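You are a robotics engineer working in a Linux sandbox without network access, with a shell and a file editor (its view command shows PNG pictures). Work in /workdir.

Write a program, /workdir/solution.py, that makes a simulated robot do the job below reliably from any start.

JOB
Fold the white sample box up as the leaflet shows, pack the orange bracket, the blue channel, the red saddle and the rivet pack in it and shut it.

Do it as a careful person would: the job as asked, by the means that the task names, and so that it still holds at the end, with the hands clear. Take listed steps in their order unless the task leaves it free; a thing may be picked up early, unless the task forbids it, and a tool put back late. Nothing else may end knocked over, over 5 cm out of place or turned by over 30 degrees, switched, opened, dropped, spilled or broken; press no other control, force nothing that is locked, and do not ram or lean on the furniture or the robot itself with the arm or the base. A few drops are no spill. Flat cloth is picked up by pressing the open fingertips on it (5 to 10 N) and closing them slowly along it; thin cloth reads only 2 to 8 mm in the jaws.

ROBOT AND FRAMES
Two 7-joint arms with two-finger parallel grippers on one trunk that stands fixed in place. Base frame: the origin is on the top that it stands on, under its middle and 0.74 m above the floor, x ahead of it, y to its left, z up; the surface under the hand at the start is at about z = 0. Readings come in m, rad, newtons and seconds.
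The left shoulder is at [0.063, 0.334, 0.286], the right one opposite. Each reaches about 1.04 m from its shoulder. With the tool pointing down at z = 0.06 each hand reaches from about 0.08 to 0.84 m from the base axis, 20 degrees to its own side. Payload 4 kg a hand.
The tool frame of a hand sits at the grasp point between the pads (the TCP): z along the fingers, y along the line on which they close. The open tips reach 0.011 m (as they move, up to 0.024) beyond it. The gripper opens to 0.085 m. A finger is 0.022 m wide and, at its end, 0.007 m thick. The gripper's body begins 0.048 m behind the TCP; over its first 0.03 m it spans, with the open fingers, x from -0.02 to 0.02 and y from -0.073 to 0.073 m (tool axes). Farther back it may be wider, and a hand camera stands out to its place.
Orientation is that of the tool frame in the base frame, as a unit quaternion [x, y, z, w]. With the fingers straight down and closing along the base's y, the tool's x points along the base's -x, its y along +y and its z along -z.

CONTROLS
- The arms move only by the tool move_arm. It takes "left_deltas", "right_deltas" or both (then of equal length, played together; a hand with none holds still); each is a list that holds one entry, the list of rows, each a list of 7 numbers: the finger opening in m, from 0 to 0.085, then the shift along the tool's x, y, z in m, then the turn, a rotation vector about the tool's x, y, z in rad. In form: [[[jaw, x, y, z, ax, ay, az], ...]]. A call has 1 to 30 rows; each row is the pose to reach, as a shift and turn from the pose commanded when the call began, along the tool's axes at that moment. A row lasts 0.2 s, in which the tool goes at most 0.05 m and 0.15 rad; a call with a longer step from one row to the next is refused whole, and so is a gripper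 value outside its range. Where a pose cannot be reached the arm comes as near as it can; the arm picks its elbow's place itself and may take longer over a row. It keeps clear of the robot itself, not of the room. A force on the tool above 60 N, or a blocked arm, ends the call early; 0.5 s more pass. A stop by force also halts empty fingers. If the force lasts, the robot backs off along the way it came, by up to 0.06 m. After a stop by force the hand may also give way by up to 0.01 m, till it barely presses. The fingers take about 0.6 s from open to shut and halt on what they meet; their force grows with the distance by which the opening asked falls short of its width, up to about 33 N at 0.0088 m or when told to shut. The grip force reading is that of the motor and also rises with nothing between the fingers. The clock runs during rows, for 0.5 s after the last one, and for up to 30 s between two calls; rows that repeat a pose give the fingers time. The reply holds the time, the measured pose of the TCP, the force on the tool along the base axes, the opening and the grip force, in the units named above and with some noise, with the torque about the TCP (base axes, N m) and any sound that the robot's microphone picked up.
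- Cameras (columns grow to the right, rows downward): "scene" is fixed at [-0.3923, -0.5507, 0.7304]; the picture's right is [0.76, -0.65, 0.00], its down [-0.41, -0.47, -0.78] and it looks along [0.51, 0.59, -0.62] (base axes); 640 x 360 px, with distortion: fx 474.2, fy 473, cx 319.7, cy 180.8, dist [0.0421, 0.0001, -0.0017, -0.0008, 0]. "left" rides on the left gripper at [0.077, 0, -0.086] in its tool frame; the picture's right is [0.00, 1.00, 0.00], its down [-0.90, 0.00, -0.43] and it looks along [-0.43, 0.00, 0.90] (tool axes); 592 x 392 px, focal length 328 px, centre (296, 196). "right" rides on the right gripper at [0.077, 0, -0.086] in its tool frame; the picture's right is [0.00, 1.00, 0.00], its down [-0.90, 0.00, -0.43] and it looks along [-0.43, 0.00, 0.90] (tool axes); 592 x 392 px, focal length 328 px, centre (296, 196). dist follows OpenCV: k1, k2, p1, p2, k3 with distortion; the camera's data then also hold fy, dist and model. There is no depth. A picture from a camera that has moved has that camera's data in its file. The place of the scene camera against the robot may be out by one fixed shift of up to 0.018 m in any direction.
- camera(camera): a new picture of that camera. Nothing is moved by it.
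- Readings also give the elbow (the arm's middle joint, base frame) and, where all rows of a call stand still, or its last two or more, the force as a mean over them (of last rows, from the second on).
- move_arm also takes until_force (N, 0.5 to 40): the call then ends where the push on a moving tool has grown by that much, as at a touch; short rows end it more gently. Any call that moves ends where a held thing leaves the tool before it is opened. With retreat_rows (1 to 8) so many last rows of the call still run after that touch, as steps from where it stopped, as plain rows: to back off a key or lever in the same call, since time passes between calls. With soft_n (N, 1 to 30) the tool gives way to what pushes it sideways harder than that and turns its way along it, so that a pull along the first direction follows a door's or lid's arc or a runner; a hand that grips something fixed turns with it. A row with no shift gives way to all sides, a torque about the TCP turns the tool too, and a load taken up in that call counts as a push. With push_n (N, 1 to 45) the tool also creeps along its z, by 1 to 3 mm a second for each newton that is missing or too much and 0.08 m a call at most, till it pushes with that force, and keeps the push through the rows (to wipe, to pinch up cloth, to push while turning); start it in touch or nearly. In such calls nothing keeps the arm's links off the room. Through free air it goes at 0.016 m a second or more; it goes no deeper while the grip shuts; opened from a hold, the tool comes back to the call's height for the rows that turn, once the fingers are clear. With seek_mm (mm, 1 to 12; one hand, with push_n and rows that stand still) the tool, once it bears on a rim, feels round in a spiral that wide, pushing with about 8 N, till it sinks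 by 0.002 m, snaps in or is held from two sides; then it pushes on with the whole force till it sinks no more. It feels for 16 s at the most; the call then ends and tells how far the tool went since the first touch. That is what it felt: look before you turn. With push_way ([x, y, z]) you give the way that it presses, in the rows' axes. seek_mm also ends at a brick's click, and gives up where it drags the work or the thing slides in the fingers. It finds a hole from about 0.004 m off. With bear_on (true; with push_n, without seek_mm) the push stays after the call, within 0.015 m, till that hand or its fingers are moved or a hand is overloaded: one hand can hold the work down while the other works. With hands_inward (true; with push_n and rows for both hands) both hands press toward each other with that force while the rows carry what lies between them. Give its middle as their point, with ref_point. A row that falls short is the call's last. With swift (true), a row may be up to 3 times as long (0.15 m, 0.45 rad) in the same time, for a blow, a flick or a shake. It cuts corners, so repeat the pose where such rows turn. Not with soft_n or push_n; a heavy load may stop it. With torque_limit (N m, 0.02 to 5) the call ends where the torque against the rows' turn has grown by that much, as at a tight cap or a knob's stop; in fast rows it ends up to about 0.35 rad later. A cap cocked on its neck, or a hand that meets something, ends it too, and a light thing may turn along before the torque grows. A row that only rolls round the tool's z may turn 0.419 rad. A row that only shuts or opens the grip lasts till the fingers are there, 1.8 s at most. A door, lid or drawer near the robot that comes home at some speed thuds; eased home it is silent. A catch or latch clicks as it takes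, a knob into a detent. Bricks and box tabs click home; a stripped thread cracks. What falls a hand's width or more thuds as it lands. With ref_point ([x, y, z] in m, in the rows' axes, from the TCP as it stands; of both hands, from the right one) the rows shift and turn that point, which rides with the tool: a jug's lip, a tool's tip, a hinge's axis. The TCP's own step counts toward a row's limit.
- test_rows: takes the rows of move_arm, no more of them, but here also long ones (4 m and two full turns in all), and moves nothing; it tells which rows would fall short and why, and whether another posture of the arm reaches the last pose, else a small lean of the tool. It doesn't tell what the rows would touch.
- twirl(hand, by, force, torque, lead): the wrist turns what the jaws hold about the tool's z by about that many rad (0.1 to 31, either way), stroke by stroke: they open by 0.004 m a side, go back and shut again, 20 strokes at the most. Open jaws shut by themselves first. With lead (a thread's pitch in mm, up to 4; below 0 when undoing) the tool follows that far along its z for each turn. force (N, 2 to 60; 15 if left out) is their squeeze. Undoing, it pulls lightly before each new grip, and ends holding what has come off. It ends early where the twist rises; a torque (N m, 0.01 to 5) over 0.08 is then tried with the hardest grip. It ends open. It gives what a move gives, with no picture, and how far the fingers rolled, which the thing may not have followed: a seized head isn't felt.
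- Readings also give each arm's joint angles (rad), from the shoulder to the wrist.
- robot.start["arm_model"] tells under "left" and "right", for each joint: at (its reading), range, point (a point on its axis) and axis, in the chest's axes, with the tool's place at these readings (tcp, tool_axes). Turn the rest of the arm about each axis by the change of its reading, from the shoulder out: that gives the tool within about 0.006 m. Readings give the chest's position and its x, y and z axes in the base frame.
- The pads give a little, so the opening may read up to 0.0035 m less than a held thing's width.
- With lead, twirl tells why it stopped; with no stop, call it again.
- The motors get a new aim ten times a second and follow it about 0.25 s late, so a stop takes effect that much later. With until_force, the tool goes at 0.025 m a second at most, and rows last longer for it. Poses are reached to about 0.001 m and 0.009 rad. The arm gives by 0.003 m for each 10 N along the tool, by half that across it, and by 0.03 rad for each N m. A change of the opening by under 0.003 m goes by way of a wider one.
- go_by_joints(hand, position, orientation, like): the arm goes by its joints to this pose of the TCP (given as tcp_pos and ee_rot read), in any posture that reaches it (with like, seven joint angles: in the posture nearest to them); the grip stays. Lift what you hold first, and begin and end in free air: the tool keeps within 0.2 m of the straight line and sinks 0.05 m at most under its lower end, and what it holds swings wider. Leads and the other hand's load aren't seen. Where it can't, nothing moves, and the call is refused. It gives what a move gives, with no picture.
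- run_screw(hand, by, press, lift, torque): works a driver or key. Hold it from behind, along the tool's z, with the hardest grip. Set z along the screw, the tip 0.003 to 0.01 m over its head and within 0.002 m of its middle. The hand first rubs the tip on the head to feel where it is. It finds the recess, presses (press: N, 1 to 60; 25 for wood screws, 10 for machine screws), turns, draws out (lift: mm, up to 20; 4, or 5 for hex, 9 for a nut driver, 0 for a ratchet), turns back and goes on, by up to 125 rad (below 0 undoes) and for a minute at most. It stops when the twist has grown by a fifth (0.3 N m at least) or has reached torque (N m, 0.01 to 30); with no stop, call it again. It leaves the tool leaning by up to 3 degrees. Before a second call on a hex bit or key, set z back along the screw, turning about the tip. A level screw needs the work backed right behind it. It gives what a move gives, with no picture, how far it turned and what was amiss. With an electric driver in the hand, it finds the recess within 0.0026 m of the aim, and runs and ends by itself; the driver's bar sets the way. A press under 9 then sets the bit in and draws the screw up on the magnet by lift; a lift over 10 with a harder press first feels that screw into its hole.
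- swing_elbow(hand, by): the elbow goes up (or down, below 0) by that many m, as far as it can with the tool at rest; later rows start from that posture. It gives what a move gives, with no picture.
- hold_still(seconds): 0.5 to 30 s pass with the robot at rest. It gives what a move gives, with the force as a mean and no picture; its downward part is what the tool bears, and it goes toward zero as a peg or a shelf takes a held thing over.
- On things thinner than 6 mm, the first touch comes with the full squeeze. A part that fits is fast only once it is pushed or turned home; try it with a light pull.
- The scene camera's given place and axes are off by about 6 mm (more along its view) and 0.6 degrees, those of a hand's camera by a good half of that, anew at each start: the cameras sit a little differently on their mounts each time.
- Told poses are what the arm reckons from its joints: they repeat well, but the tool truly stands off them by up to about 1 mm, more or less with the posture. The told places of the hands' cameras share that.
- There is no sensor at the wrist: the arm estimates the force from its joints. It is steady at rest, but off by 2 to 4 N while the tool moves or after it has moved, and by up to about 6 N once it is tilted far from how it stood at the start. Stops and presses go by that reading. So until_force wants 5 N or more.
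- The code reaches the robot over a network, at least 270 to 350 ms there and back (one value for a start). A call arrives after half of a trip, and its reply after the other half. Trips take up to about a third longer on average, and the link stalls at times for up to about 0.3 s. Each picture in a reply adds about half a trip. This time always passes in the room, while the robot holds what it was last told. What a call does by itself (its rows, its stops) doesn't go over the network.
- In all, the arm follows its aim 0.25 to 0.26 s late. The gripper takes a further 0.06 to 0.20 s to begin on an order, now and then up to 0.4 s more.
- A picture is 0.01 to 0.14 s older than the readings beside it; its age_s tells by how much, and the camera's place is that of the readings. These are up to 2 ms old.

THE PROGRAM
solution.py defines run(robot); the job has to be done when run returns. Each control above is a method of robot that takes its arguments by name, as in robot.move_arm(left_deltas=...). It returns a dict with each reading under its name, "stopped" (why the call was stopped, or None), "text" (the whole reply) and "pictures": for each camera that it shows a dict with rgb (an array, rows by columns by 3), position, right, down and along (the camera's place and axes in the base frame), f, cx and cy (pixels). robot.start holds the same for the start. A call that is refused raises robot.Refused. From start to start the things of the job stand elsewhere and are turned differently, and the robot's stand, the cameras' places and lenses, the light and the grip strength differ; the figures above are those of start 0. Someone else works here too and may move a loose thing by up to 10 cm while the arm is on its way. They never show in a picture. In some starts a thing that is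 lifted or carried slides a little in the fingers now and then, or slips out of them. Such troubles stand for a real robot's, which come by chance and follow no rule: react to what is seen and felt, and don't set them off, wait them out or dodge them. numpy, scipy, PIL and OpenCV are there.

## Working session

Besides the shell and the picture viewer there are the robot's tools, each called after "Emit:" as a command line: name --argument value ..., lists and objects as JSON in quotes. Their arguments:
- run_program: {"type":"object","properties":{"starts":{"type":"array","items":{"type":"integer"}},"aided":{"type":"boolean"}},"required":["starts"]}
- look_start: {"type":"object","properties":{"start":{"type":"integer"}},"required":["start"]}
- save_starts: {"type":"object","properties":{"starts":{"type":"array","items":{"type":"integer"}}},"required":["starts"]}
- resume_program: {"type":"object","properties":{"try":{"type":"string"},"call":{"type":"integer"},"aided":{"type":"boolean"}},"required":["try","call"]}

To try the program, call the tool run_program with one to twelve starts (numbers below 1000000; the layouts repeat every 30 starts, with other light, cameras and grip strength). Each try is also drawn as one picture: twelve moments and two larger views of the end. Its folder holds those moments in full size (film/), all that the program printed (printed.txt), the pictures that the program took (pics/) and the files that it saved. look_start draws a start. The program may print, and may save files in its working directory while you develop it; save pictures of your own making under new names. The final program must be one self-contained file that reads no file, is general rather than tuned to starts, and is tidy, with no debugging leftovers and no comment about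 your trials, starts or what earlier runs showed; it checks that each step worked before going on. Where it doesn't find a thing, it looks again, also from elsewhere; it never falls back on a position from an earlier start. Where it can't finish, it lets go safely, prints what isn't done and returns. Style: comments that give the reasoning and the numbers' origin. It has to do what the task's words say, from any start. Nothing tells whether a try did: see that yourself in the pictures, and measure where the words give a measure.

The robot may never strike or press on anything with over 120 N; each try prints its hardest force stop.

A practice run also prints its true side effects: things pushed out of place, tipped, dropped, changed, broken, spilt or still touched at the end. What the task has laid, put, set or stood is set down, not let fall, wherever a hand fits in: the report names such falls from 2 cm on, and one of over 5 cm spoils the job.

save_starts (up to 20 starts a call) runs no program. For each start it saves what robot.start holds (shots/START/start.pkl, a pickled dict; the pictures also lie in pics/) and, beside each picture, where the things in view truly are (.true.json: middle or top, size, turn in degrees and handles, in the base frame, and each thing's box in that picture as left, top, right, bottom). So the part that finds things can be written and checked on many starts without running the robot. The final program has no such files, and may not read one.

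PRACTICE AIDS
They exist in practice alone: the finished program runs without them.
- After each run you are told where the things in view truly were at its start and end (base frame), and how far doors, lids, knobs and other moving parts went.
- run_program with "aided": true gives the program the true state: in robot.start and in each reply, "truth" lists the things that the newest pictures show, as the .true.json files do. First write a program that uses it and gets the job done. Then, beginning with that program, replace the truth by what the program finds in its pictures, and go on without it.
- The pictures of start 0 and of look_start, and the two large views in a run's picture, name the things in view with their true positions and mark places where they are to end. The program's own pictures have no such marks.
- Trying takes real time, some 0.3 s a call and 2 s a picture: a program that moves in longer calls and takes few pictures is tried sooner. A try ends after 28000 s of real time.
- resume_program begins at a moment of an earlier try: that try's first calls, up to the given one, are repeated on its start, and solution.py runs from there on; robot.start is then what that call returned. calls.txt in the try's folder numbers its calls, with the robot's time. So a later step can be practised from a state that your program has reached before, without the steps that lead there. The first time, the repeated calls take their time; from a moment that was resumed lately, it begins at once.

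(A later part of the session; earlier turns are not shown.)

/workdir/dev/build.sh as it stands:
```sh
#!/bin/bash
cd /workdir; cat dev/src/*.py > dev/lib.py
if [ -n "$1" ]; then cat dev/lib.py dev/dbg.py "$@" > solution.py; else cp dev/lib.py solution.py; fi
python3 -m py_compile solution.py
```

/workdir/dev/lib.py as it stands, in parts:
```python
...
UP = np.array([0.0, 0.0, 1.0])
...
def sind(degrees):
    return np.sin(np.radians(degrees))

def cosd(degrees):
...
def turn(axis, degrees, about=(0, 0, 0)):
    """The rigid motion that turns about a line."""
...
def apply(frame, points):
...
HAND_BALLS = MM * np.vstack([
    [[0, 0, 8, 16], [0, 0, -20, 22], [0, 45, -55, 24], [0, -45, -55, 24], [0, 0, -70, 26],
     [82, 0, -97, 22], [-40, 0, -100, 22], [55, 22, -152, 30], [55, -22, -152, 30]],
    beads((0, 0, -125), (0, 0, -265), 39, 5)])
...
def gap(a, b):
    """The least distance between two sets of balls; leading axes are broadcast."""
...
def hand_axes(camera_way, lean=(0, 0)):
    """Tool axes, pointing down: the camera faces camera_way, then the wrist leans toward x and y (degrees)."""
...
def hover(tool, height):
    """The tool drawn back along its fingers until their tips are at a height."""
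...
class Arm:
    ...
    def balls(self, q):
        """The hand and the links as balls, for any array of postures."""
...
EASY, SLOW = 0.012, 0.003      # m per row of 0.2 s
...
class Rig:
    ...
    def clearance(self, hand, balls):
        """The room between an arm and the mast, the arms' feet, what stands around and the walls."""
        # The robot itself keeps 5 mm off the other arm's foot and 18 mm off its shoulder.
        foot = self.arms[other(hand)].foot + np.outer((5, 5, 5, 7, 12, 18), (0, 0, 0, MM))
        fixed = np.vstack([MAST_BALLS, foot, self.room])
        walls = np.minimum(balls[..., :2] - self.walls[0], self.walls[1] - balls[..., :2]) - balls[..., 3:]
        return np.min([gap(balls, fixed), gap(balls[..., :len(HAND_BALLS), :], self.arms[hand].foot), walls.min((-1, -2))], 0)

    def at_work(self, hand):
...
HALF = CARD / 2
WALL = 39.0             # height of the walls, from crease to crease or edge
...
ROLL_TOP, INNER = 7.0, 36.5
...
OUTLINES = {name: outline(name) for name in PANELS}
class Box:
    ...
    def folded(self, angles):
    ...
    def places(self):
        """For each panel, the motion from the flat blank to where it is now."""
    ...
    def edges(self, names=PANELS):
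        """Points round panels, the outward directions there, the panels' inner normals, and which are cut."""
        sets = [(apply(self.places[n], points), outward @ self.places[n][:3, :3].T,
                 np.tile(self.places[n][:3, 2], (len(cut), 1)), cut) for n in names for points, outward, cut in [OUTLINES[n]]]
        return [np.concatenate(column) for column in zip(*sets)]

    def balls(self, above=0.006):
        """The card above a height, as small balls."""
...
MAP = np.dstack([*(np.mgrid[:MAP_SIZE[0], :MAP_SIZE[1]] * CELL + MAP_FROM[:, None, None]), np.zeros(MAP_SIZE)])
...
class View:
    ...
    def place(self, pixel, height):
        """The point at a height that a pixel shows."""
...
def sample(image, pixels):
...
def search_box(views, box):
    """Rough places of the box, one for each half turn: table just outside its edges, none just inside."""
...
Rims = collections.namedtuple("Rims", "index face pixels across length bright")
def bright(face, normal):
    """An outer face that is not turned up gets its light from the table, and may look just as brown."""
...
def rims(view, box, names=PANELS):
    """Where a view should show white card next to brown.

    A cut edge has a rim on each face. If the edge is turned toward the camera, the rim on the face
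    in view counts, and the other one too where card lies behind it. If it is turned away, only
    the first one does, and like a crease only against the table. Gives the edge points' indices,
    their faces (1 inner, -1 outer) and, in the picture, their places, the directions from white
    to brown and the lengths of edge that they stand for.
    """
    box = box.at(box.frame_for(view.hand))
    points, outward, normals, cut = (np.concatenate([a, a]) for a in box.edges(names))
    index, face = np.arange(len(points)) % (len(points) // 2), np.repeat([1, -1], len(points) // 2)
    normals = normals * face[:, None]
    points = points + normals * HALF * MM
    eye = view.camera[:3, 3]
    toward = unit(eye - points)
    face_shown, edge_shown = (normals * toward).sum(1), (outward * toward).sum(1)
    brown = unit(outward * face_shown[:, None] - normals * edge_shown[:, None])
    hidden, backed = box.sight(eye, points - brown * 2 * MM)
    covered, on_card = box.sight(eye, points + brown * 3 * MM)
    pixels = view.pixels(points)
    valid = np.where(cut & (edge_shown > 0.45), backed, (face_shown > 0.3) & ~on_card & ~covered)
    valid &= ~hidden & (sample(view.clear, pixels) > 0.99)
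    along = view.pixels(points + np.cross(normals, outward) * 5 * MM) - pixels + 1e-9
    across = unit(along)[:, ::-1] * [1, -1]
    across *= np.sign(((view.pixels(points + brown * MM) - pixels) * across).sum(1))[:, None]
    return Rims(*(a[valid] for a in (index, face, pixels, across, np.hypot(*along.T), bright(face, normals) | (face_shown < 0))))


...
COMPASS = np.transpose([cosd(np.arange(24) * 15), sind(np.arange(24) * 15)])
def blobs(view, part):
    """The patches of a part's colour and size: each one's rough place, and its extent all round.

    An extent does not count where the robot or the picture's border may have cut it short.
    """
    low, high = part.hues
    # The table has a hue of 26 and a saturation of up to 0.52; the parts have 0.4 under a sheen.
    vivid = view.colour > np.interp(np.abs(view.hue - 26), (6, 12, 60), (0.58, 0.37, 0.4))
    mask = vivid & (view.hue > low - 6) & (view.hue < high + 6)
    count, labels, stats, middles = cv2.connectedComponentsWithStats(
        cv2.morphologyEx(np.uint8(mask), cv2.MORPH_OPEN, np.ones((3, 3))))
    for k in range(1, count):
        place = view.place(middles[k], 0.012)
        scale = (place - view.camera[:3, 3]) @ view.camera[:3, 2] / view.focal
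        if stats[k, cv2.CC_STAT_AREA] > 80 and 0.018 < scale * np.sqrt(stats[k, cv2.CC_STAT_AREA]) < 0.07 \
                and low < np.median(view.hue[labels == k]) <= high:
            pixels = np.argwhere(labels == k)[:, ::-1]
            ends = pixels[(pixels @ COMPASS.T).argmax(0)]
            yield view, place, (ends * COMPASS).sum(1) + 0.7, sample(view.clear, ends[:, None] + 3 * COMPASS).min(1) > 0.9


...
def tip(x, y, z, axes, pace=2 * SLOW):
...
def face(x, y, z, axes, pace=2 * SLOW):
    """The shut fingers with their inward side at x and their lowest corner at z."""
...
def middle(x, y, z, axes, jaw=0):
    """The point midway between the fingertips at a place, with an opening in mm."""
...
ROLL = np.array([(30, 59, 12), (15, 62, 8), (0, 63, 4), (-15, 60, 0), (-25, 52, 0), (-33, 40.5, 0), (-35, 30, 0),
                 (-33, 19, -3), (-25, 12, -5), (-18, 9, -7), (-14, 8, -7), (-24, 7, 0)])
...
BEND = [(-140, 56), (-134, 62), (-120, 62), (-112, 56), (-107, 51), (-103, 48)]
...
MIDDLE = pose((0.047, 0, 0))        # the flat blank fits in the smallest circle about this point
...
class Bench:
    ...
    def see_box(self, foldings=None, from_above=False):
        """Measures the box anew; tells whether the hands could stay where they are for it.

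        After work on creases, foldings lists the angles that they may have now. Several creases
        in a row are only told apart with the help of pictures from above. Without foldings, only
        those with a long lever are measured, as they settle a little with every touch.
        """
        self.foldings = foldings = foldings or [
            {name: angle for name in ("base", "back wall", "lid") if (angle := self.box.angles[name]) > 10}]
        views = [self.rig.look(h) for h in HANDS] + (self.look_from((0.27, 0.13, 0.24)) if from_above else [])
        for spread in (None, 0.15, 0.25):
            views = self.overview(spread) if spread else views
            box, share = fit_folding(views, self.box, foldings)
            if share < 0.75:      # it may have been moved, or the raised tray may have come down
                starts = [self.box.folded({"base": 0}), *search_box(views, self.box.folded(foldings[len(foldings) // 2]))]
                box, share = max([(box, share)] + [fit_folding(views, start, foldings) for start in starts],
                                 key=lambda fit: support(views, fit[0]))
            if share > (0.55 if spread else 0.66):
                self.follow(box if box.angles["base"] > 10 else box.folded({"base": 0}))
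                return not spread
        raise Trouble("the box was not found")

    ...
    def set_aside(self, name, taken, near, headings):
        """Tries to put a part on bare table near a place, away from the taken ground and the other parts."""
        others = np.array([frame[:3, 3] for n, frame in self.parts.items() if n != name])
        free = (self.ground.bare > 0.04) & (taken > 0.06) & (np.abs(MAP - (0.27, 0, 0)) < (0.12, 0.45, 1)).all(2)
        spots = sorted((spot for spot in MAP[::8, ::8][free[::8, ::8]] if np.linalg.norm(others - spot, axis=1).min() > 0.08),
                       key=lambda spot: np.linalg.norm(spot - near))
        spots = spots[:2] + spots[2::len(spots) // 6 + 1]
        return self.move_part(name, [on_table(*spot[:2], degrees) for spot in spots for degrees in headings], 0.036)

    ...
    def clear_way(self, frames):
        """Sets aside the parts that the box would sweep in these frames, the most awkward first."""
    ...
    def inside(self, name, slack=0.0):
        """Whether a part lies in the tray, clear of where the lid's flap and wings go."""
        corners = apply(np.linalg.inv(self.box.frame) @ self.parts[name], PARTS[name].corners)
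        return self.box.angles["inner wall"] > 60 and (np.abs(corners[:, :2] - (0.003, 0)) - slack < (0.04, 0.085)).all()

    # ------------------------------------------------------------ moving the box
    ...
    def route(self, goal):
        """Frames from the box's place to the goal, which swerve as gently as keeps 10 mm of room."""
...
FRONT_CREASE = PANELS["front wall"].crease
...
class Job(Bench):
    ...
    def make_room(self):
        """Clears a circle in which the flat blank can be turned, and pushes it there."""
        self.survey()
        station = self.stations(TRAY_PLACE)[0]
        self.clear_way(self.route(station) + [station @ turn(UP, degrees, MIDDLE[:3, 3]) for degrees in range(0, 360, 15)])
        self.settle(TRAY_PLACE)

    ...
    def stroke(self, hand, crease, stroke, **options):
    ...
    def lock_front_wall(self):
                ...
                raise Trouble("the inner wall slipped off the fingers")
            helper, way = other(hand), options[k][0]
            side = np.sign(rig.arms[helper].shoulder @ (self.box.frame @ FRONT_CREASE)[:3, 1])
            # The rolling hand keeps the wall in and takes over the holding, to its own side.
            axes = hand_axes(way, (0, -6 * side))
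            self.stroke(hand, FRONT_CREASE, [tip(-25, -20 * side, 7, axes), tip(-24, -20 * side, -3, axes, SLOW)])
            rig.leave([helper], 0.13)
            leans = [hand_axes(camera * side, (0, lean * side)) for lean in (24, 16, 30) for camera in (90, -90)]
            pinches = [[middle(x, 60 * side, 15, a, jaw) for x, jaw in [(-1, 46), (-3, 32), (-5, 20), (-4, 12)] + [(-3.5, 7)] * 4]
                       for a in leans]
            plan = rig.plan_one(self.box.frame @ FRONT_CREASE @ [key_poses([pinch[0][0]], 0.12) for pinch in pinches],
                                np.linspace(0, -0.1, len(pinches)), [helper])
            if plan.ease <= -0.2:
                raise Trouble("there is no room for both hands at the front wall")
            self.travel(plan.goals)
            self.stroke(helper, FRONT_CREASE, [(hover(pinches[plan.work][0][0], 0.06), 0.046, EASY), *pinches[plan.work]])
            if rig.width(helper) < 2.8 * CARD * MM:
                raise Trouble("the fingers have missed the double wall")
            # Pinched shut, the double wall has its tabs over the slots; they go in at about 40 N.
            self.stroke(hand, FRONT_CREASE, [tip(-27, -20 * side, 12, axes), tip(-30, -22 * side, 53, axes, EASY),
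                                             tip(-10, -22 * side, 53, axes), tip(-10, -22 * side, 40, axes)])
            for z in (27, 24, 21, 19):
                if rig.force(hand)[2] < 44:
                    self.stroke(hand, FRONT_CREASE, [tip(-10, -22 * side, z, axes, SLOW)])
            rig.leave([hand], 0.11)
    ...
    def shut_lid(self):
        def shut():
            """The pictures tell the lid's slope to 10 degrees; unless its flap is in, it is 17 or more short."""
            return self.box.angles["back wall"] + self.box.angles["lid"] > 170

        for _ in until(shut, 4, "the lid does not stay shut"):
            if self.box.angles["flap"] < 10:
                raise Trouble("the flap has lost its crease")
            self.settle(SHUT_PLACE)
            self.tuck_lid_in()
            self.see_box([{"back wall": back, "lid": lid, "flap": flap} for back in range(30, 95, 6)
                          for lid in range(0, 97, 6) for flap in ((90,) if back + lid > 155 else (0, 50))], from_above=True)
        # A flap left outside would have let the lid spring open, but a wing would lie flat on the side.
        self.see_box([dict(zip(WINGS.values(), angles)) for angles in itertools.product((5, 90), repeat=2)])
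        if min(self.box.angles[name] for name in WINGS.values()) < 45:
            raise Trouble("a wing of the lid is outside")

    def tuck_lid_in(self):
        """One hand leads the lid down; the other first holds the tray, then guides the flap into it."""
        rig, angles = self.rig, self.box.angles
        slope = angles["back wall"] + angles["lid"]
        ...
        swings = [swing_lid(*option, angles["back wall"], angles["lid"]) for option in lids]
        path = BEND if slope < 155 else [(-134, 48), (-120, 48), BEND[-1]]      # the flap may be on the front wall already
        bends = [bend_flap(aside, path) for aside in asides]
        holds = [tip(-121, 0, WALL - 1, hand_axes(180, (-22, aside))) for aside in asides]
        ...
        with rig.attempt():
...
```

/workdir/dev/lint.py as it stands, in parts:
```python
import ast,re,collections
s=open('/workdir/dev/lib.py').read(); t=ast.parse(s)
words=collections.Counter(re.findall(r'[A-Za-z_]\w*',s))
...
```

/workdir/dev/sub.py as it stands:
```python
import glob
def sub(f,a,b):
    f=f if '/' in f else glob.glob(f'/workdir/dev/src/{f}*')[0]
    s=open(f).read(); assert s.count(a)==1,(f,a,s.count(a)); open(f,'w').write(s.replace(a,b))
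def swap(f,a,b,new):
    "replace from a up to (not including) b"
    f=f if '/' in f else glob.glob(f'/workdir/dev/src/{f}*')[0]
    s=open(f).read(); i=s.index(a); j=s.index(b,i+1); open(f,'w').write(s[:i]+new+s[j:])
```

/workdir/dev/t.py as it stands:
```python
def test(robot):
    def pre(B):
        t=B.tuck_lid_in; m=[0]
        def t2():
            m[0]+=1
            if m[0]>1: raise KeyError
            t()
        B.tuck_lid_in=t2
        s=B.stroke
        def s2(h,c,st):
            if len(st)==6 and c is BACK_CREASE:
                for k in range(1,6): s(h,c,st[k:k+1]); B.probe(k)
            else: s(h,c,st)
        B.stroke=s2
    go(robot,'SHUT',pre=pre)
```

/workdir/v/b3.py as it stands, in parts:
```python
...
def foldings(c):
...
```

```bash
cd /workdir; cat dev/src/50_strokes.py
```

```text
# ---------------------------------------------------------------- strokes
# A stroke is a list of (tool pose, jaw, pace). Those below are given in a crease's frame: origin
# on the table under the crease, x outward over the flat panel, z up; lengths are in mm.
# Open fingers curl at a push on their backs, so the card is pushed with the shut fingers' narrow
# side. A crease springs back to about 0.55 of the angle that it was held at, so a panel that is
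# to stand by itself is folded to some 150 degrees, held for 3 s and let back slowly.

EDGE_AXES = [hand_axes(way, (0, lean)) for lean in (0, 12, -12) for way in (0, 180)]
DWELL = 15      # rows


def tip(x, y, z, axes, pace=2 * SLOW):
    return tip_at(MM * np.array([x, y, z]), axes), 0, pace


def face(x, y, z, axes, pace=2 * SLOW):
    """The shut fingers with their inward side at x and their lowest corner at z."""
    tool = tip(x, y, z, axes)[0]
    tool[0, 3] += MM * x - apply(tool, finger_corners()[::2])[:, 0].min()
    return tool, 0, pace


def corner(x, z, axes, side, pace=2 * SLOW):
    """The shut fingers with the inward (side -1) or outward (1) edge of their tips at x and z."""
    edge = axes @ [0.011 * side * np.sign(axes[0, 0]), 0, tip_length(0)]
    return pose(MM * np.array([x, 0, z]) - edge, axes), 0, pace


def middle(x, y, z, axes, jaw=0):
    """The point midway between the fingertips at a place, with an opening in mm."""
    return pose(MM * np.array([x, y, z]) - axes[:, 2] * tip_length(jaw * MM), axes), jaw * MM, 2 * SLOW


def holding(x, ys=(0,), leans=(15, 25, 35), asides=(0, -40, 40, -80, 80)):
    """Ways to hold the card down behind a crease, leaning away from the other hand."""
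    return [[tip(x, y, CARD, hand_axes(way, (-lean * cosd(aside), lean * sind(aside))))]
            for lean in leans for y in ys for aside in asides for way in (180, 110, 250)]


def fold_up(axes, length, over):
    """Folds a panel that already stands off the table to an angle, and lets it come back."""
    def on_back(angle, radius):
        return face(radius * cosd(angle) + HALF * sind(angle), 0, HALF + radius * sind(angle) - HALF * cosd(angle), axes)

    # Up to square the fingers' side bears on the panel's edge, which is 0.28 of its length above their tips.
    stroke = [face(length + 5, 0, 0.5, axes, EASY)] + [
        face(length * cosd(a) + HALF * sind(a) - np.interp(a, (25, 60), (3, 0.6)), 0, length * (sind(a) - 0.28), axes)
        for a in np.linspace(17, 92, 12)]
    stroke += [on_back(a, length - 6.5) for a in np.linspace(92, min(over, 125), 5)]
    stroke += [tip(length * cosd(over) + 3, 0, length * sind(over), axes) if over > 125 else stroke[-1]] * DWELL
    return stroke + [on_back(a, length - 8.5) for a in np.linspace(over - 8, 0.42 * over, 12)]


def fold_ear(way, lean, end, start, over):
    """Sweeps an ear of a standing side round and lets it back; end is the sign of its crease's y.

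    The fingers push low down, where the base keeps the side from giving way. As the ear still
    levers the side out a little, they finish with a push on the side.
    """
    def behind(angle, side):
        ear = turn((0, -1, 0), side, UP * HALF * MM) @ turn((end, 0, 0), angle, MM * np.array([0, end * EAR_AT, HALF]))
        point, inward = apply(ear, MM * np.array([5.5, end * (EAR_AT + 36), 0])), ear[:3, 2]
        point[2] = max(point[2], 0.007)
        tool = tip_at(point, hand_axes(way + 15 * end, lean - 7 * inward[:2]))
        tool[:2, 3] -= inward[:2] * ((apply(tool, finger_corners()) - point) @ inward).max()
        return tool, 0, EASY

    stroke = [behind(a, np.interp(a, (70, 130), (82, 90))) for a in np.linspace(start, over, 19)]
    stroke += stroke[-1:] * DWELL + [behind(a, 90) for a in np.linspace(over, 65, 9)]
    axes = hand_axes(way, lean)
    return stroke + [face(12, end * 82, 25, axes, EASY), face(12, end * 40, 25, axes, EASY),
                     face(-0.5, end * 40, 25, axes, SLOW), face(12, end * 40, 25, axes, SLOW)]


def crimp(way, angle):
    """Breaks the front wall's upper creases, which a push on its edge would leave straight.

    The upright fingers shut on the slanting wall, just beyond those creases.
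    """
    lift = 38 * (sind(angle) - sind(47))
    rows = [(52, 80, 36, 0), (52, 40 + lift, 36, 0), (44, 38, 18, 0), (38, 35, 4, 0), (38, 35, 0, 0)]
    rows += [(40, 25, 0, -12)] * DWELL + [(33, 39, 0, 0), (33, 40, 10, 0), (33, 40, 20, 0), (33, 85, 30, 0)]
    return [middle(x, 0, z, hand_axes(way, (lean, 0)), jaw) for x, z, jaw, lean in rows]


# The path (x, z, lean) on which the flat of the fingertips leads the inner wall's edge over the
# ears. It runs some 5 mm inside of the edge's free path, so that friction keeps hold of it.
ROLL = np.array([(30, 59, 12), (15, 62, 8), (0, 63, 4), (-15, 60, 0), (-25, 52, 0), (-33, 40.5, 0), (-35, 30, 0),
                 (-33, 19, -3), (-25, 12, -5), (-18, 9, -7), (-14, 8, -7), (-24, 7, 0)])


def roll_in(way, aside, angles):
    """Rolls the inner wall in from the given angles of the three creases, and stays in front of it."""
    slopes = np.cumsum(angles)
    (x, z), spot = [[WALL, ROLL_TOP, INNER], [WALL, ROLL_TOP, 15]] @ np.transpose([cosd(slopes), sind(slopes)]) + (0, HALF)
    if slopes[2] < 112:
        ahead = ROLL[np.argmax(ROLL[:, 0] < x - 5):]
        lean = ahead[0, 2]
        path = [(x + 3, z + 20, lean), (x + 3, z + 4, lean), (x, z - 9, lean), *ahead]
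    elif slopes[2] < 200:      # it has been in before and leans too far for that, so it is led by its back
        turns = np.degrees(np.arctan2(spot[1], spot[0])) + np.linspace(0, 88 - angles[0], 6)
        radius = np.hypot(*spot) - 3
        path = [(*(spot + (14, 25)), 0), (*(spot + (13, 4)), 0), *((radius * cosd(a) + 11, radius * sind(a), 0) for a in turns),
                (-25, 45, 0), *ROLL[5:]]
    else:
        path = [(-50, 50, 0), (-50, 19, 0), *ROLL[-5:]]
    return [middle(x, 0, z, hand_axes(way, (lean, aside))) for x, z, lean in path]


def tip_up(axes):
    """Lifts the tray by its front wall about the back crease, and lets it down to where it stays.

    The frame's x runs from that crease to the front wall, whose face is at 119.5; the 4 mm less
    make the friction that lifts it.
    """
    def at(angle, radius=115.5, pace=EASY):
        return face(radius * cosd(angle + 6), 0, HALF + radius * sind(angle + 6), axes, pace)
    return ([at(0, 128), at(0, pace=SLOW)] + [at(a) for a in np.linspace(0, 91, 16)] + [at(91)] * DWELL
            + [at(a) for a in np.linspace(90, 48, 9)] + [at(48, 135, 2 * SLOW)])


def on_lid(back, lid, along, flap=None):
    """A point (x, z) of the lid's outer face in the back crease's frame, or with flap, of the flap's edge."""
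    point, way = np.array([WALL * cosd(back), HALF + WALL * sind(back)]), back + lid
    point += along * np.array([cosd(way), sind(way)])
    if flap is not None:
        way += flap
        point += FLAP * np.array([cosd(way), sind(way)])
    return point + HALF * np.array([sind(way), -cosd(way)])


def lid_finger(back, lid, way, aside, down=0.0, pace=EASY):
    """The fingers behind the lid. As it comes over they move toward its crease, where they also hold the box."""
    slope = back + lid
    if slope < 90:
        x, z = on_lid(back, lid, LID) - (0, 10)
    else:
        x, z = on_lid(back, lid, np.interp(slope, (95, 110, 125), (95, 70, 45)))
    return corner(x, z - down, hand_axes(way, (np.interp(slope, (95, 110, 170, 180), (0, 6, 6, 0)), aside)), -1, pace)


def swing_lid(way, aside, back, lid):
    """Brings the open lid over the tray; the back wall takes most of the turn until it meets the ears."""
    turns = np.linspace(0, max(143 - back - lid, 0), 16)
    backs = np.minimum(back + 0.85 * turns, 90)
    stroke = [lid_finger(b, back + lid + t - b, way, aside) for b, t in zip(backs, turns)]
    return [(pose((0.02, 0, 0)) @ stroke[0][0], 0, 2 * EASY), *stroke]


def bend_flap(aside, path):
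    """The inner edge of the fingertips along a path (x, z) in front of the flap."""
    return [corner(x, z, hand_axes(180, (-8, aside)), 1) for x, z in path]


# The path that bends the flap under the half shut lid. It sinks less than the flap's edge would,
# which keeps the lid pressed on the hand that holds it. It ends 6.5 mm beyond the inner wall's
# face, which allows for the arm's give and for the error in the box's place.
BEND = [(-140, 56), (-134, 62), (-120, 62), (-112, 56), (-107, 51), (-103, 48)]
```

```bash
cd /workdir; cat > /tmp/e.py <<'E'
import sys; sys.path.insert(0,'/workdir/dev')
from sub import *
sub('30','''        return np.min([gap(balls, fixed), gap(balls[..., :len(HAND_BALLS), :], self.arms[hand].foot), walls.min((-1, -2))], 0)
''','''        own_foot = gap(balls[..., :len(HAND_BALLS), :], self.arms[hand].foot)
        return np.min([gap(balls, fixed), own_foot, walls.min((-1, -2))], 0)
''')
sub('40','''        sets = [(apply(self.places[n], points), outward @ self.places[n][:3, :3].T,
                 np.tile(self.places[n][:3, 2], (len(cut), 1)), cut) for n in names for points, outward, cut in [OUTLINES[n]]]
''','''        sets = []
        for name in names:
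            place, (points, outward, cut) = self.places[name], OUTLINES[name]
            sets.append((apply(place, points), outward @ place[:3, :3].T, np.tile(place[:3, 2], (len(cut), 1)), cut))
''')
sub('45','''    return Rims(*(a[valid] for a in (index, face, pixels, across, np.hypot(*along.T), bright(face, normals) | (face_shown < 0))))
''','''    lit = bright(face, normals) | (face_shown < 0)
    return Rims(*(a[valid] for a in (index, face, pixels, across, np.hypot(*along.T), lit)))
''')
sub('47','''            yield view, place, (ends * COMPASS).sum(1) + 0.7, sample(view.clear, ends[:, None] + 3 * COMPASS).min(1) > 0.9
''','''            counts = sample(view.clear, ends[:, None] + 3 * COMPASS).min(1) > 0.9
            yield view, place, (ends * COMPASS).sum(1) + 0.7, counts
''')
sub('50','''        return face(radius * cosd(angle) + HALF * sind(angle), 0, HALF + radius * sind(angle) - HALF * cosd(angle), axes)
''','''        cos, sin = cosd(angle), sind(angle)
        return face(radius * cos + HALF * sin, 0, HALF + radius * sin - HALF * cos, axes)
''')
sub('50','''    (x, z), spot = [[WALL, ROLL_TOP, INNER], [WALL, ROLL_TOP, 15]] @ np.transpose([cosd(slopes), sind(slopes)]) + (0, HALF)
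''','''    runs = np.transpose([cosd(slopes), sind(slopes)])
    (x, z), spot = [[WALL, ROLL_TOP, INNER], [WALL, ROLL_TOP, 15]] @ runs + (0, HALF)
''')
sub('50','''        path = [(*(spot + (14, 25)), 0), (*(spot + (13, 4)), 0), *((radius * cosd(a) + 11, radius * sind(a), 0) for a in turns),
                (-25, 45, 0), *ROLL[5:]]
''','''        path = [(*(spot + (14, 25)), 0), (*(spot + (13, 4)), 0),
                *((radius * cosd(a) + 11, radius * sind(a), 0) for a in turns), (-25, 45, 0), *ROLL[5:]]
''')
sub('55','''                starts = [self.box.folded({"base": 0}), *search_box(views, self.box.folded(foldings[len(foldings) // 2]))]
''','''                guess = self.box.folded(foldings[len(foldings) // 2])
                starts = [self.box.folded({"base": 0}), *search_box(views, guess)]
''')
sub('55','''        spots = sorted((spot for spot in MAP[::8, ::8][free[::8, ::8]] if np.linalg.norm(others - spot, axis=1).min() > 0.08),
                       key=lambda spot: np.linalg.norm(spot - near))
''','''        spots = [spot for spot in MAP[::8, ::8][free[::8, ::8]] if np.linalg.norm(others - spot, axis=1).min() > 0.08]
        spots.sort(key=lambda spot: np.linalg.norm(spot - near))
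''')
sub('55','''        return self.box.angles["inner wall"] > 60 and (np.abs(corners[:, :2] - (0.003, 0)) - slack < (0.04, 0.085)).all()
''','''        within = np.abs(corners[:, :2] - (0.003, 0)) - slack < (0.04, 0.085)
        return self.box.angles["inner wall"] > 60 and within.all()
''')
sub('60','''        self.clear_way(self.route(station) + [station @ turn(UP, degrees, MIDDLE[:3, 3]) for degrees in range(0, 360, 15)])
''','''        circle = [station @ turn(UP, degrees, MIDDLE[:3, 3]) for degrees in range(0, 360, 15)]
        self.clear_way(self.route(station) + circle)
''')
sub('60','''            pinches = [[middle(x, 60 * side, 15, a, jaw) for x, jaw in [(-1, 46), (-3, 32), (-5, 20), (-4, 12)] + [(-3.5, 7)] * 4]
                       for a in leans]
''','''            closing = [(-1, 46), (-3, 32), (-5, 20), (-4, 12)] + [(-3.5, 7)] * 4
            pinches = [[middle(x, 60 * side, 15, a, jaw) for x, jaw in closing] for a in leans]
''')
sub('60','''            self.stroke(helper, FRONT_CREASE, [(hover(pinches[plan.work][0][0], 0.06), 0.046, EASY), *pinches[plan.work]])
''','''            pinch = pinches[plan.work]
            self.stroke(helper, FRONT_CREASE, [(hover(pinch[0][0], 0.06), pinch[0][1], EASY), *pinch])
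''')
sub('60','''                          for lid in range(0, 97, 6) for flap in ((90,) if back + lid > 155 else (0, 50))], from_above=True)
''','''                          for lid in range(0, 97, 6) for flap in ((90,) if back + lid > 155 else (0, 50))],
                         from_above=True)
''')
sub('60','''        path = BEND if slope < 155 else [(-134, 48), (-120, 48), BEND[-1]]      # the flap may be on the front wall already
''','''        # Under a lid that is nearly down, the flap stands on the front wall already.
        path = BEND if slope < 155 else [(-134, 48), (-120, 48), BEND[-1]]
''')
E
python3 /tmp/e.py; dev/build.sh; python3 dev/lint.py; python3 dev/resume.py 079_start81 450; echo "def test(robot): go(robot,'PACK','SHUT')" > dev/t.py; dev/build.sh dev/state.py dev/t_full.py dev/t.py; tail -5 runs/079_start81/calls.txt | cut -c1-200
```

```text
module {'SWIVELS', 'MOUNT'}
undefined set()
1748 122 works = [[tip(*p, hand_axes(way), EASY) for p in [points[0] + 12 * UP, *points]] for way in (0, 180, 90, -90)]
resume call 447
477 1327.5 s move_arm
478 1329.2 s move_arm
479 1330.8 s move_arm
480 1333.9 s go_by_joints
481 1336.2 s go_by_joints
```

Emit:
resume_program --try "079_start81" --call 447 --aided true

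```text
start 81: the program ran to its end; ended at 1547 s after 108 calls; force stops 0; side effects: none; picture: runs/080_start81/film.png
truly, at the start (base frame, m): white sample box middle [0.16, 0.093, 0.002], turned 70.0 degrees; orange bracket middle [0.187, -0.194, 0.014], turned -172.0 degrees; blue channel middle [0.103, -0.145, 0.012], turned 146.0 degrees; red saddle middle [0.21, 0.373, 0.012], turned 45.0 degrees; rivet pack middle [0.009, -0.14, 0.012], turned -45.0 degrees; white sample box inner wall middle [0.276, 0.051, 0.002], turned to 0.0 degrees (shut 90.0, open 0.0); white sample box wall top middle [0.255, 0.059, 0.002], turned to -0.0 degrees (shut 90.0, open 0.0); white sample box left front ear middle [0.195, -0.043, 0.002], turned to 0.0 degrees (shut 90.0, open 0.0); white sample box front wall middle [0.234, 0.067, 0.002], turned to -0.0 degrees (shut 90.0, open 0.0); white sample box right front ear middle [0.275, 0.175, 0.002], turned to 0.0 degrees (shut 90.0, open 0.0); white sample box left side middle [0.12, -0.016, 0.002], turned to 0.0 degrees (shut 90.0, open 0.0)
truly, at the end (base frame, m): white sample box inside top [0.22, -0.083, 0.003], turned 15.0 degrees; white sample box wall top middle [0.235, -0.139, 0.041], turned to 84.3 degrees (shut 90.0, open 0.0); white sample box front wall middle [0.236, -0.142, 0.021], turned to 89.2 degrees (shut 90.0, open 0.0); white sample box inner wall middle [0.234, -0.135, 0.022], turned to 94.6 degrees (shut 90.0, open 0.0); white sample box lid flap middle [0.233, -0.131, 0.021], turned to 86.3 degrees (shut 90.0, open 0.0); white sample box right lid wing middle [0.308, -0.057, 0.024], turned to 90.7 degrees (shut 90.0, open 0.0); white sample box right side middle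 [0.314, -0.059, 0.021], turned to 89.5 degrees (shut 90.0, open 0.0); white sample box lid middle [0.219, -0.079, 0.038], turned to 93.6 degrees (shut 90.0, open 0.0); white sample box back wall middle [0.205, -0.027, 0.021], turned to 88.9 degrees (shut 90.0, open 0.0); white sample box left side middle [0.127, -0.109, 0.021], turned to 89.3 degrees (shut 90.0, open 0.0)
truly, parts that move: white sample box inner wall turns from 90 (shut) to 0 (open) degrees: 0 at the start, -2.1 to 125.6 on the way, 94.6 at the end; white sample box wall top turns from 90 (shut) to 0 (open) degrees: -0 at the start, -1.9 to 87.1 on the way, 84.3 at the end; white sample box left front ear turns from 90 (shut) to 0 (open) degrees: 0 at the start, -35.2 to 149.4 on the way, 89.5 at the end; white sample box front wall turns from 90 (shut) to 0 (open) degrees: -0 at the start, -0.9 to 90.7 on the way, 89.2 at the end; white sample box right front ear turns from 90 (shut) to 0 (open) degrees: 0 at the start, -35.4 to 156.7 on the way, 89.5 at the end; white sample box left side turns from 90 (shut) to 0 (open) degrees: 0 at the start, 0 to 148 on the way, 89.3 at the end; white sample box back wall turns from 90 (shut) to 0 (open) degrees: -0 at the start, -0.3 to 90.7 on the way, 88.9 at the end; white sample box lid turns from 90 (shut) to 0 (open) degrees: -0 at the start, -0.2 to 93.6 on the way, 93.6 at the end
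```

```bash
cd /workdir; cat dev/last.sh dev/brief.sh; cut -c1-220 runs/080_start81/printed.txt | head -60; grep -n -i "part\|pack\|brack" runs/080_start81/log.txt | cut -c1-220 | head -40
```

```text
#!/bin/bash
date; n=$(ls /workdir/runs | tail -1 | cut -d_ -f1); for d in /workdir/runs/${n}_*; do echo "== $(basename $d)"; if [ -n "$1" ]; then grep -E "$1" $d/log.txt; else cat $d/log.txt; fi; done
#!/bin/bash
/workdir/dev/last.sh "^[A-Z]|Broke|SOUGHT|Trouble|ease (-|0.[012])|\] [a-zR]|Error|TRAVEL cost ([4-9].|...)$|POST|\) 82" | grep -v "changed by as much\|heard: click,click$" | sed 's/; the commanded pose.*//; s/ LW=.* \[.*\] l e/ l e/' | cut -c1-170 | awk '/^[A-Z]+$/{printf "%s ",$0;n=1;next}{if(n)print "";n=0;print}'
1:PACK
```

View /workdir/runs/080_start81/film.png

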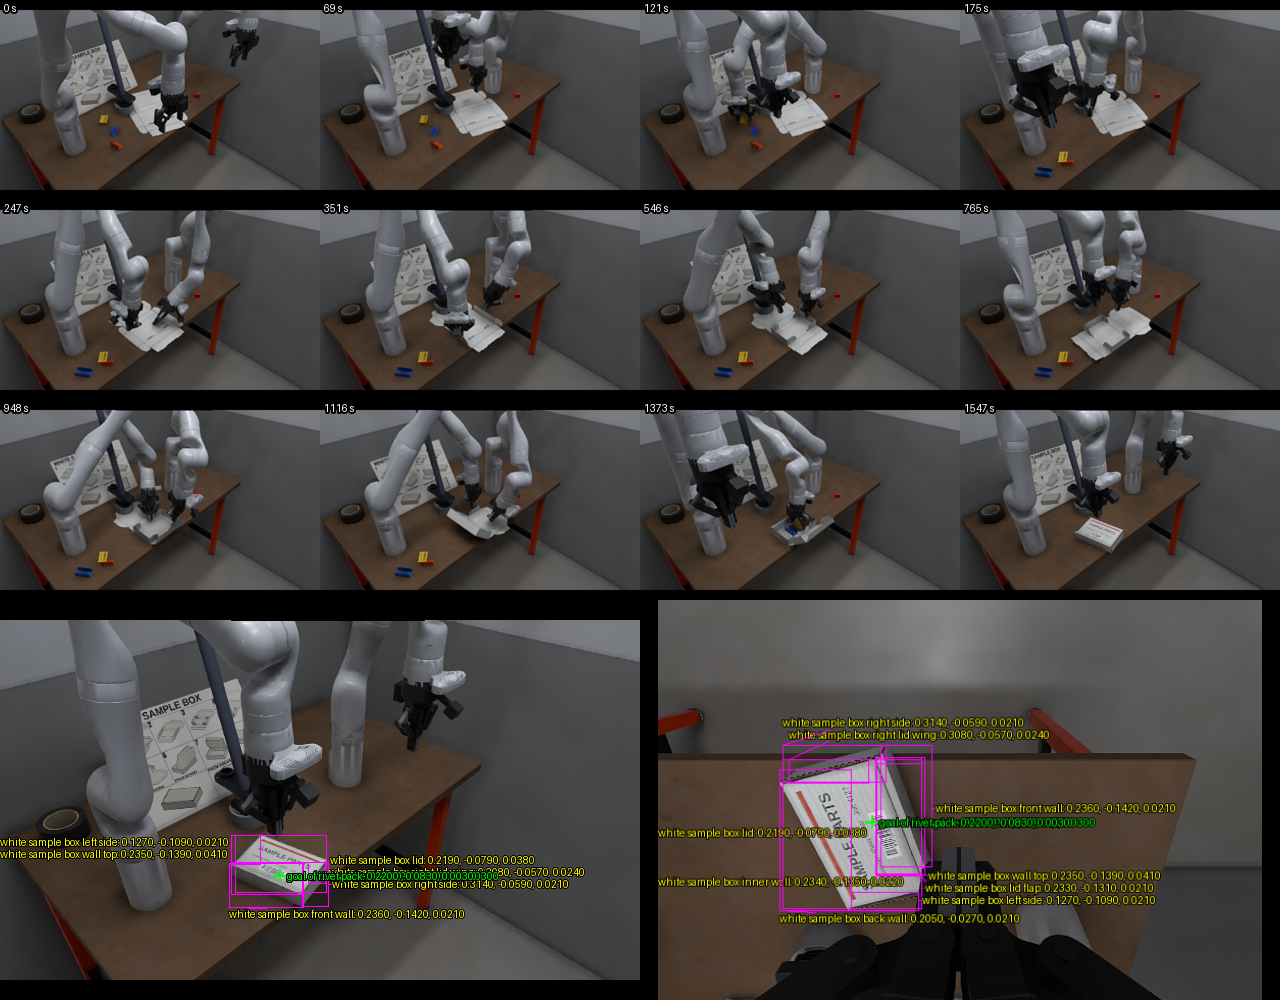

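```bash
cd /workdir; cat > /tmp/e.py <<'E'
import sys; sys.path.insert(0,'/workdir/dev')
from sub import *
sub('60','''            works = [[tip(*p, hand_axes(way), EASY) for p in [points[0] + 12 * UP, *points]] for way in (0, 180, 90, -90)]
''','''            points.insert(0, points[0] + 12 * UP)
            works = [[tip(*point, hand_axes(way), EASY) for point in points] for way in (0, 180, 90, -90)]
''')
E
python3 /tmp/e.py; dev/build.sh; python3 dev/lint.py; rm -rf dev/src_081; cp -r dev/src dev/src_081; dev/build.sh dev/t_full.py; cat dev/dbg.py | head -120
```

```text
module {'MOUNT', 'SWIVELS'}
undefined set()
# ---- dev only
import json,pickle,time as _time
_log=open('log.txt','w'); _log2=open('log2.txt','w')
def print(*a):
    a=[x.replace(', ',',') if isinstance(x,str) else x for x in a]
    _log.write(' '.join(str(np.round(x,4).tolist()) if isinstance(x,np.ndarray) else (f'{x:.4g}' if isinstance(x,float) else str(x)) for x in a)+'\n'); _log.flush()
SH={'left side':'LS','right side':'RS','left front ear':'LF','right front ear':'RF','left back ear':'LB','right back ear':'RB','front wall':'FW','wall top':'WT','inner wall':'IW','back wall':'BW','lid':'LID','lid flap':'FL','left lid wing':'LW','right lid wing':'RW'}
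TRUTH={}
class Spy:
    def __init__(s,r): s.r=r; s.start=r.start; s.Refused=r.Refused; s.n=0; s.pics=[]; s.calls=[]; s.last=None; s.lastmove=0
    def __getattr__(s,name):
        def f(**kw):
            s.n+=1
            try: r=getattr(s.r,name)(**kw)
            except s.Refused as why:
                s.calls.append((s.n+BASE[0],name,kw,{**(s.last or {}),'text':'REFUSED '+str(why)})); print(f'   [{s.n+BASE[0]} {name}] REFUSED',str(why)[:60]); raise
            if name!='camera': s.calls.append((s.n+BASE[0],name,kw,{k:v for k,v in r.items() if k not in('pictures','truth')}))
            if name=='camera':
                s.pics.append((s.n,kw['camera'],r['pictures'][kw['camera']],r.get('truth'),getattr(s,'last',None)))
                if s.n==s.lastmove+1: TRUTH.clear()
                for t in r.get('truth') or []: TRUTH[t['name']]=t
            elif name!='test_rows':
                s.lastmove=s.n
                s.last={k:v for k,v in r.items() if k not in('pictures','text','truth')}
                ex=[l for l in r['text'].split('\n') if not l.startswith(('left_','right_','chest','time','stops so far')) and 'joints allow' not in l]
                if name=='go_by_joints':
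                    d=np.abs(np.array(kw['like'])-r[kw['hand']+'_joint angles']).max()
                    if d>0.3: print('   POSTURE',kw['hand'],np.round(kw['like'],2),r[kw['hand']+'_joint angles'])
                if ex: print(f'   [{s.n+BASE[0]} {name}]',' / '.join(ex)[:400])
            return r
        return f
def state(robot,tag='',cams=('scene',)):
    T={}
    for cam in cams:
        r=robot.camera(camera=cam); T.update({t['name']:t for t in r['truth']})
    b=T.get('white sample box',{})
    print(f'#{robot.n}',tag,'|',','.join(str(round(x*1000)) for x in b.get('centre',[])),b.get('yaw'),b.get('tilt'),' '.join(f"{v}={T['white sample box '+k]['now']:.0f}" for k,v in SH.items() if 'white sample box '+k in T and abs(T['white sample box '+k]['now'])>0.9))
    return T
def rep(g,tag,hands=HANDS):
    print('  ',tag,*[f"{h[0]} e={((g.tool(h)-g.aim[h])[:3,3]*1000).round(1).tolist()} F={g.force(h).tolist()} w={g.width(h)}" for h in hands])
def run(robot):
    robot=Spy(robot)
    if 'arm_model' not in robot.start: robot.start['arm_model']=ARM_MODEL
    for t in robot.start.get('truth') or []: TRUTH[t['name']]=t
    try: test(robot)
    except Exception:
        import traceback; print(''.join(l for l in traceback.format_exc().splitlines(True) if l.strip(' ~^\n') and not l.startswith('    '))[-500:])
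    finally: pickle.dump(robot.pics,open('pics.pkl','wb')); pickle.dump(robot.calls,open('calls.pkl','wb'))
ARM_MODEL={'left': {'at': [0.62308, 0.49323, -0.02653, 1.39015, 0.01326, 1.25873, 2.49111], 'range': [[-3.05433, 3.05433], [-2.19911, 2.19911], [-3.05433, 3.05433], [0.03491, 2.53073], [-3.05433, 3.05433], [-2.04204, 2.04204], [-3.05433, 3.05433]], 'point': [[0.06, 0.33, -0.1283], [0.0631, 0.3344, 0.0], [0.1477, 0.2814, 0.1853], [0.2248, 0.2182, 0.3707], [0.3788, 0.093, 0.3068], [0.4589, 0.0318, 0.2742], [0.4587, 0.0317, 0.1068]], 'axis': [[0.0, 0.0, -1.0], [0.5836, 0.812, 0.0], [0.3844, -0.2763, 0.8808], [0.6024, 0.7981, -0.0126], [0.7572, -0.5764, -0.3072], [0.6057, 0.7957, 0.0001], [-0.0001, 0.0003, -1.0]], 'slides': [False, False, False, False, False, False, False], 'tcp': [0.4587, 0.0317, -0.0353], 'tool_axes': [[-1.0, 0.0002, 0.0001], [0.0002, 1.0, 0.0003], [-0.0001, 0.0003, -1.0]]}, 'right': {'at': [-0.88244, 0.7477, -1.61111, 1.72892, 0.75136, 1.48248, 2.31588], 'range': [[-3.05433, 3.05433], [-2.19911, 2.19911], [-3.05433, 3.05433], [0.03491, 2.53073], [-3.05433, 3.05433], [-2.04204, 2.04204], [-3.05433, 3.05433]], 'point': [[0.06, -0.33, -0.1283], [0.0558, -0.3334, 0.0], [0.1418, -0.4479, 0.1543], [0.2295, -0.555, 0.3129], [0.3671, -0.3989, 0.2988], [0.4386, -0.3213, 0.2894], [0.4385, -0.3213, 0.1219]], 'axis': [[0.0, 0.0, 1.0], [0.7723, 0.6353, 0.0], [-0.432, 0.5251, -0.7332], [-0.4965, 0.5402, 0.6794], [-0.6754, -0.7321, 0.0885], [-0.735, 0.6781, -0.0007], [-0.0003, 0.0007, 1.0]], 'slides': [False, False, False, False, False, False, False], 'tcp': [0.4385, -0.3214, -0.0201], 'tool_axes': [[-1.0, 0.0, -0.0003], [0.0, 1.0, -0.0007], [0.0003, -0.0007, -1.0]]}}
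PIVOTS={'':('centre',0,0),' back wall':('pivot',59,0),' front wall':('pivot',-59,0),' left side':('pivot',0,96.5),' right side':('pivot',0,-96.5)}
def true_box(T):
    A=[];B=[]
    for k,(f,u,v) in PIVOTS.items():
        if 'white sample box'+k in T: A.append([u/1000,v/1000]); B.append(T['white sample box'+k][f][:2])
    A=np.array(A);B=np.array(B); a,b=A-A.mean(0),B-B.mean(0)
    t=np.degrees(np.arctan2((a[:,0]*b[:,1]-a[:,1]*b[:,0]).sum(),(a*b).sum())) if len(A)>2 else T['white sample box']['yaw']+90
    F=on_table(0,0,t); F[:2,3]=B.mean(0)-F[:2,:2]@A.mean(0); return F
def xyh(F): return ','.join(f'{v:.0f}' for v in (F[0,3]*1000,F[1,3]*1000,heading(F)))
AB={n:SH[n.replace('flap','lid flap').replace(' wing',' lid wing')] for n in PANELS if n!='base' and 'tab' not in n}
TN={n:'white sample box '+n.replace('flap','lid flap').replace(' wing',' lid wing') for n in AB}
SHARES={}; _fit=fit_box
def fit_box(*a,**k):
    r=_fit(*a,**k); SHARES[r[0].frame.tobytes()]=r[1]; return r
def box_error(box):
    A=[];Q=[]
    for n in ('back wall','front wall','left side','right side'):
        if TN[n] in TRUTH and 'pivot' in TRUTH[TN[n]]: A.append(apply(box.places['base'],PANELS[n].crease[:3,3]+UP*HALF*MM)); Q.append(TRUTH[TN[n]]['pivot'])
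    if len(A)<2: return ''
    A=np.array(A)[:,:2];Q=np.array(Q)[:,:2]; a,b=Q-Q.mean(0),A-A.mean(0); e=(A-Q).mean(0)@box.frame[:2,:2]*1000
    return f"e{e[0]:+.1f}{e[1]:+.1f}{np.degrees(np.arctan2((a[:,0]*b[:,1]-a[:,1]*b[:,0]).sum(),(a*b).sum())):+.1f}"
_dij=dijkstra
def dijkstra(*a,**k):
    r=_dij(*a,**k)
    if r[0][0]>28: print(f'   TRAVEL cost {r[0][0]:.0f}')
    return r
STATES={}; SHOWN={}
def watch(B,robot):
    def tag(): return f"#{robot.n+BASE[0]} t{B.rig.now['time']:.0f}"
    def hook(obj,name,after):
        f=getattr(obj,name)
        def g(*a,**k):
            r=f(*a,**k); after(r,*a); return r
        setattr(obj,name,g)
    def save():
        STATES[robot.n+BASE[0]]=dict(split=B.box.split,frame=B.box.frame,angles=dict(B.box.angles),station=B.station,home=B.home,parts=dict(B.parts),mounts=dict(B.rig.mounts),aim=dict(B.rig.aim),jaw=dict(B.rig.jaw),call=robot.lastmove+BASE[0])
        pickle.dump((STATES,B.ground.__dict__),open('states.pkl','wb'))
    def boxlog(r,*a):
        out=[]
        for n,s in AB.items():
            v=(round(B.box.angles[n]),round(TRUTH.get(TN[n],{}).get('now',SHOWN.get(n,(0,0))[1])))
            if max(abs(np.subtract(v,SHOWN.get(n,(0,0)))))>1: out.append(f'{s}={v[0]}/{v[1]}'); SHOWN[n]=v
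        print(tag(),'box' if r is not False else 'BOX SOUGHT',xyh(B.box.frame),f's{SHARES.get(B.box.frame.tobytes(),0):.2f}'+(f" tilt{B.box.angles['base']:.0f}" if abs(B.box.angles['base'])>1 else ''),box_error(B.box),*out); save()
    def partlog(r,name,*a):
        F=B.parts[name]; t=TRUTH.get(name)
        print(tag(),name[:3] if r else name[:3]+' SOUGHT',xyh(F),f"e{((F[:2,3]-t['centre'][:2])*1000).round().astype(int).tolist()} {wrap(heading(F)-t['yaw']-90*('red' in name),360 if 'or' in name else 180):.0f} {'TILT %d'%t['tilt'] if t['tilt'] else ''}" if t else ''); save()
    hook(B,'see_box',boxlog); hook(B,'survey',boxlog); hook(B,'see_part',partlog); B.boxlog=boxlog
    hook(B.rig,'press',lambda r,h,t,n:abs(B.rig.force(h)[2]-n*2650)>6 and print('   press',h[0],n,B.rig.force(h)))
    hook(B,'holds',lambda r,h,w:r or print('   holds',r,w,B.rig.width(h)))
    def probe(t):
        T={}
        for c in HANDS: T.update({x['name']:x for x in robot.camera(camera=c).get('truth') or []})
        R=B.box.frame[:3,:3]; c=T.get('white sample box')
        print(f'  ({robot.lastmove+BASE[0]})',t,*[f"{AB[n]}={T[TN[n]]['now']:.0f}" for n in PROBE if TN[n] in T],c and (apply(np.linalg.inv(B.box.frame),c['centre'])*1000).round(),*[f"{h[0]} e{((B.rig.tool(h)-B.rig.aim[h])[:3,3]@R*1000).round(1).tolist()} F{(B.rig.force(h)@R).round().astype(int).tolist()}" for h in HANDS])
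    B.probe=probe
    def strokelog(r,h,crease,stroke):
        R=(B.box.frame@crease)[:3,:3]
        _log2.write(f"{tag()} {h[0]} n{len(stroke)} e{((B.rig.tool(h)-B.rig.aim[h])[:3,3]@R*1000).round(1).tolist()} F{(B.rig.force(h)@R).round(1).tolist()} other F{(B.rig.force(other(h))@R).round(1).tolist()} split{(B.box.split@R*1000*SIDE[h]).round(1)[:2]}\n"); _log2.flush()
    hook(B,'stroke',strokelog)
    _p=B.rig.travel
    def travel(goals,floor):
        p=next((p for p in PLANS[::-1] if p.goals is goals),None)
        if p and p.ease<0.6: print(f'   plan {p.hand[0]} ease {p.ease:.2f} w{p.work} h{p.help}')
        _p(goals,floor)
    B.rig.travel=travel
    for n in ('plan_one','plan_two'): hook(B.rig,n,lambda r,*a:PLANS.append(r))
PROBE=['back wall','lid','flap','left wing','right wing']; PLANS=[]; BASE=[0]
```

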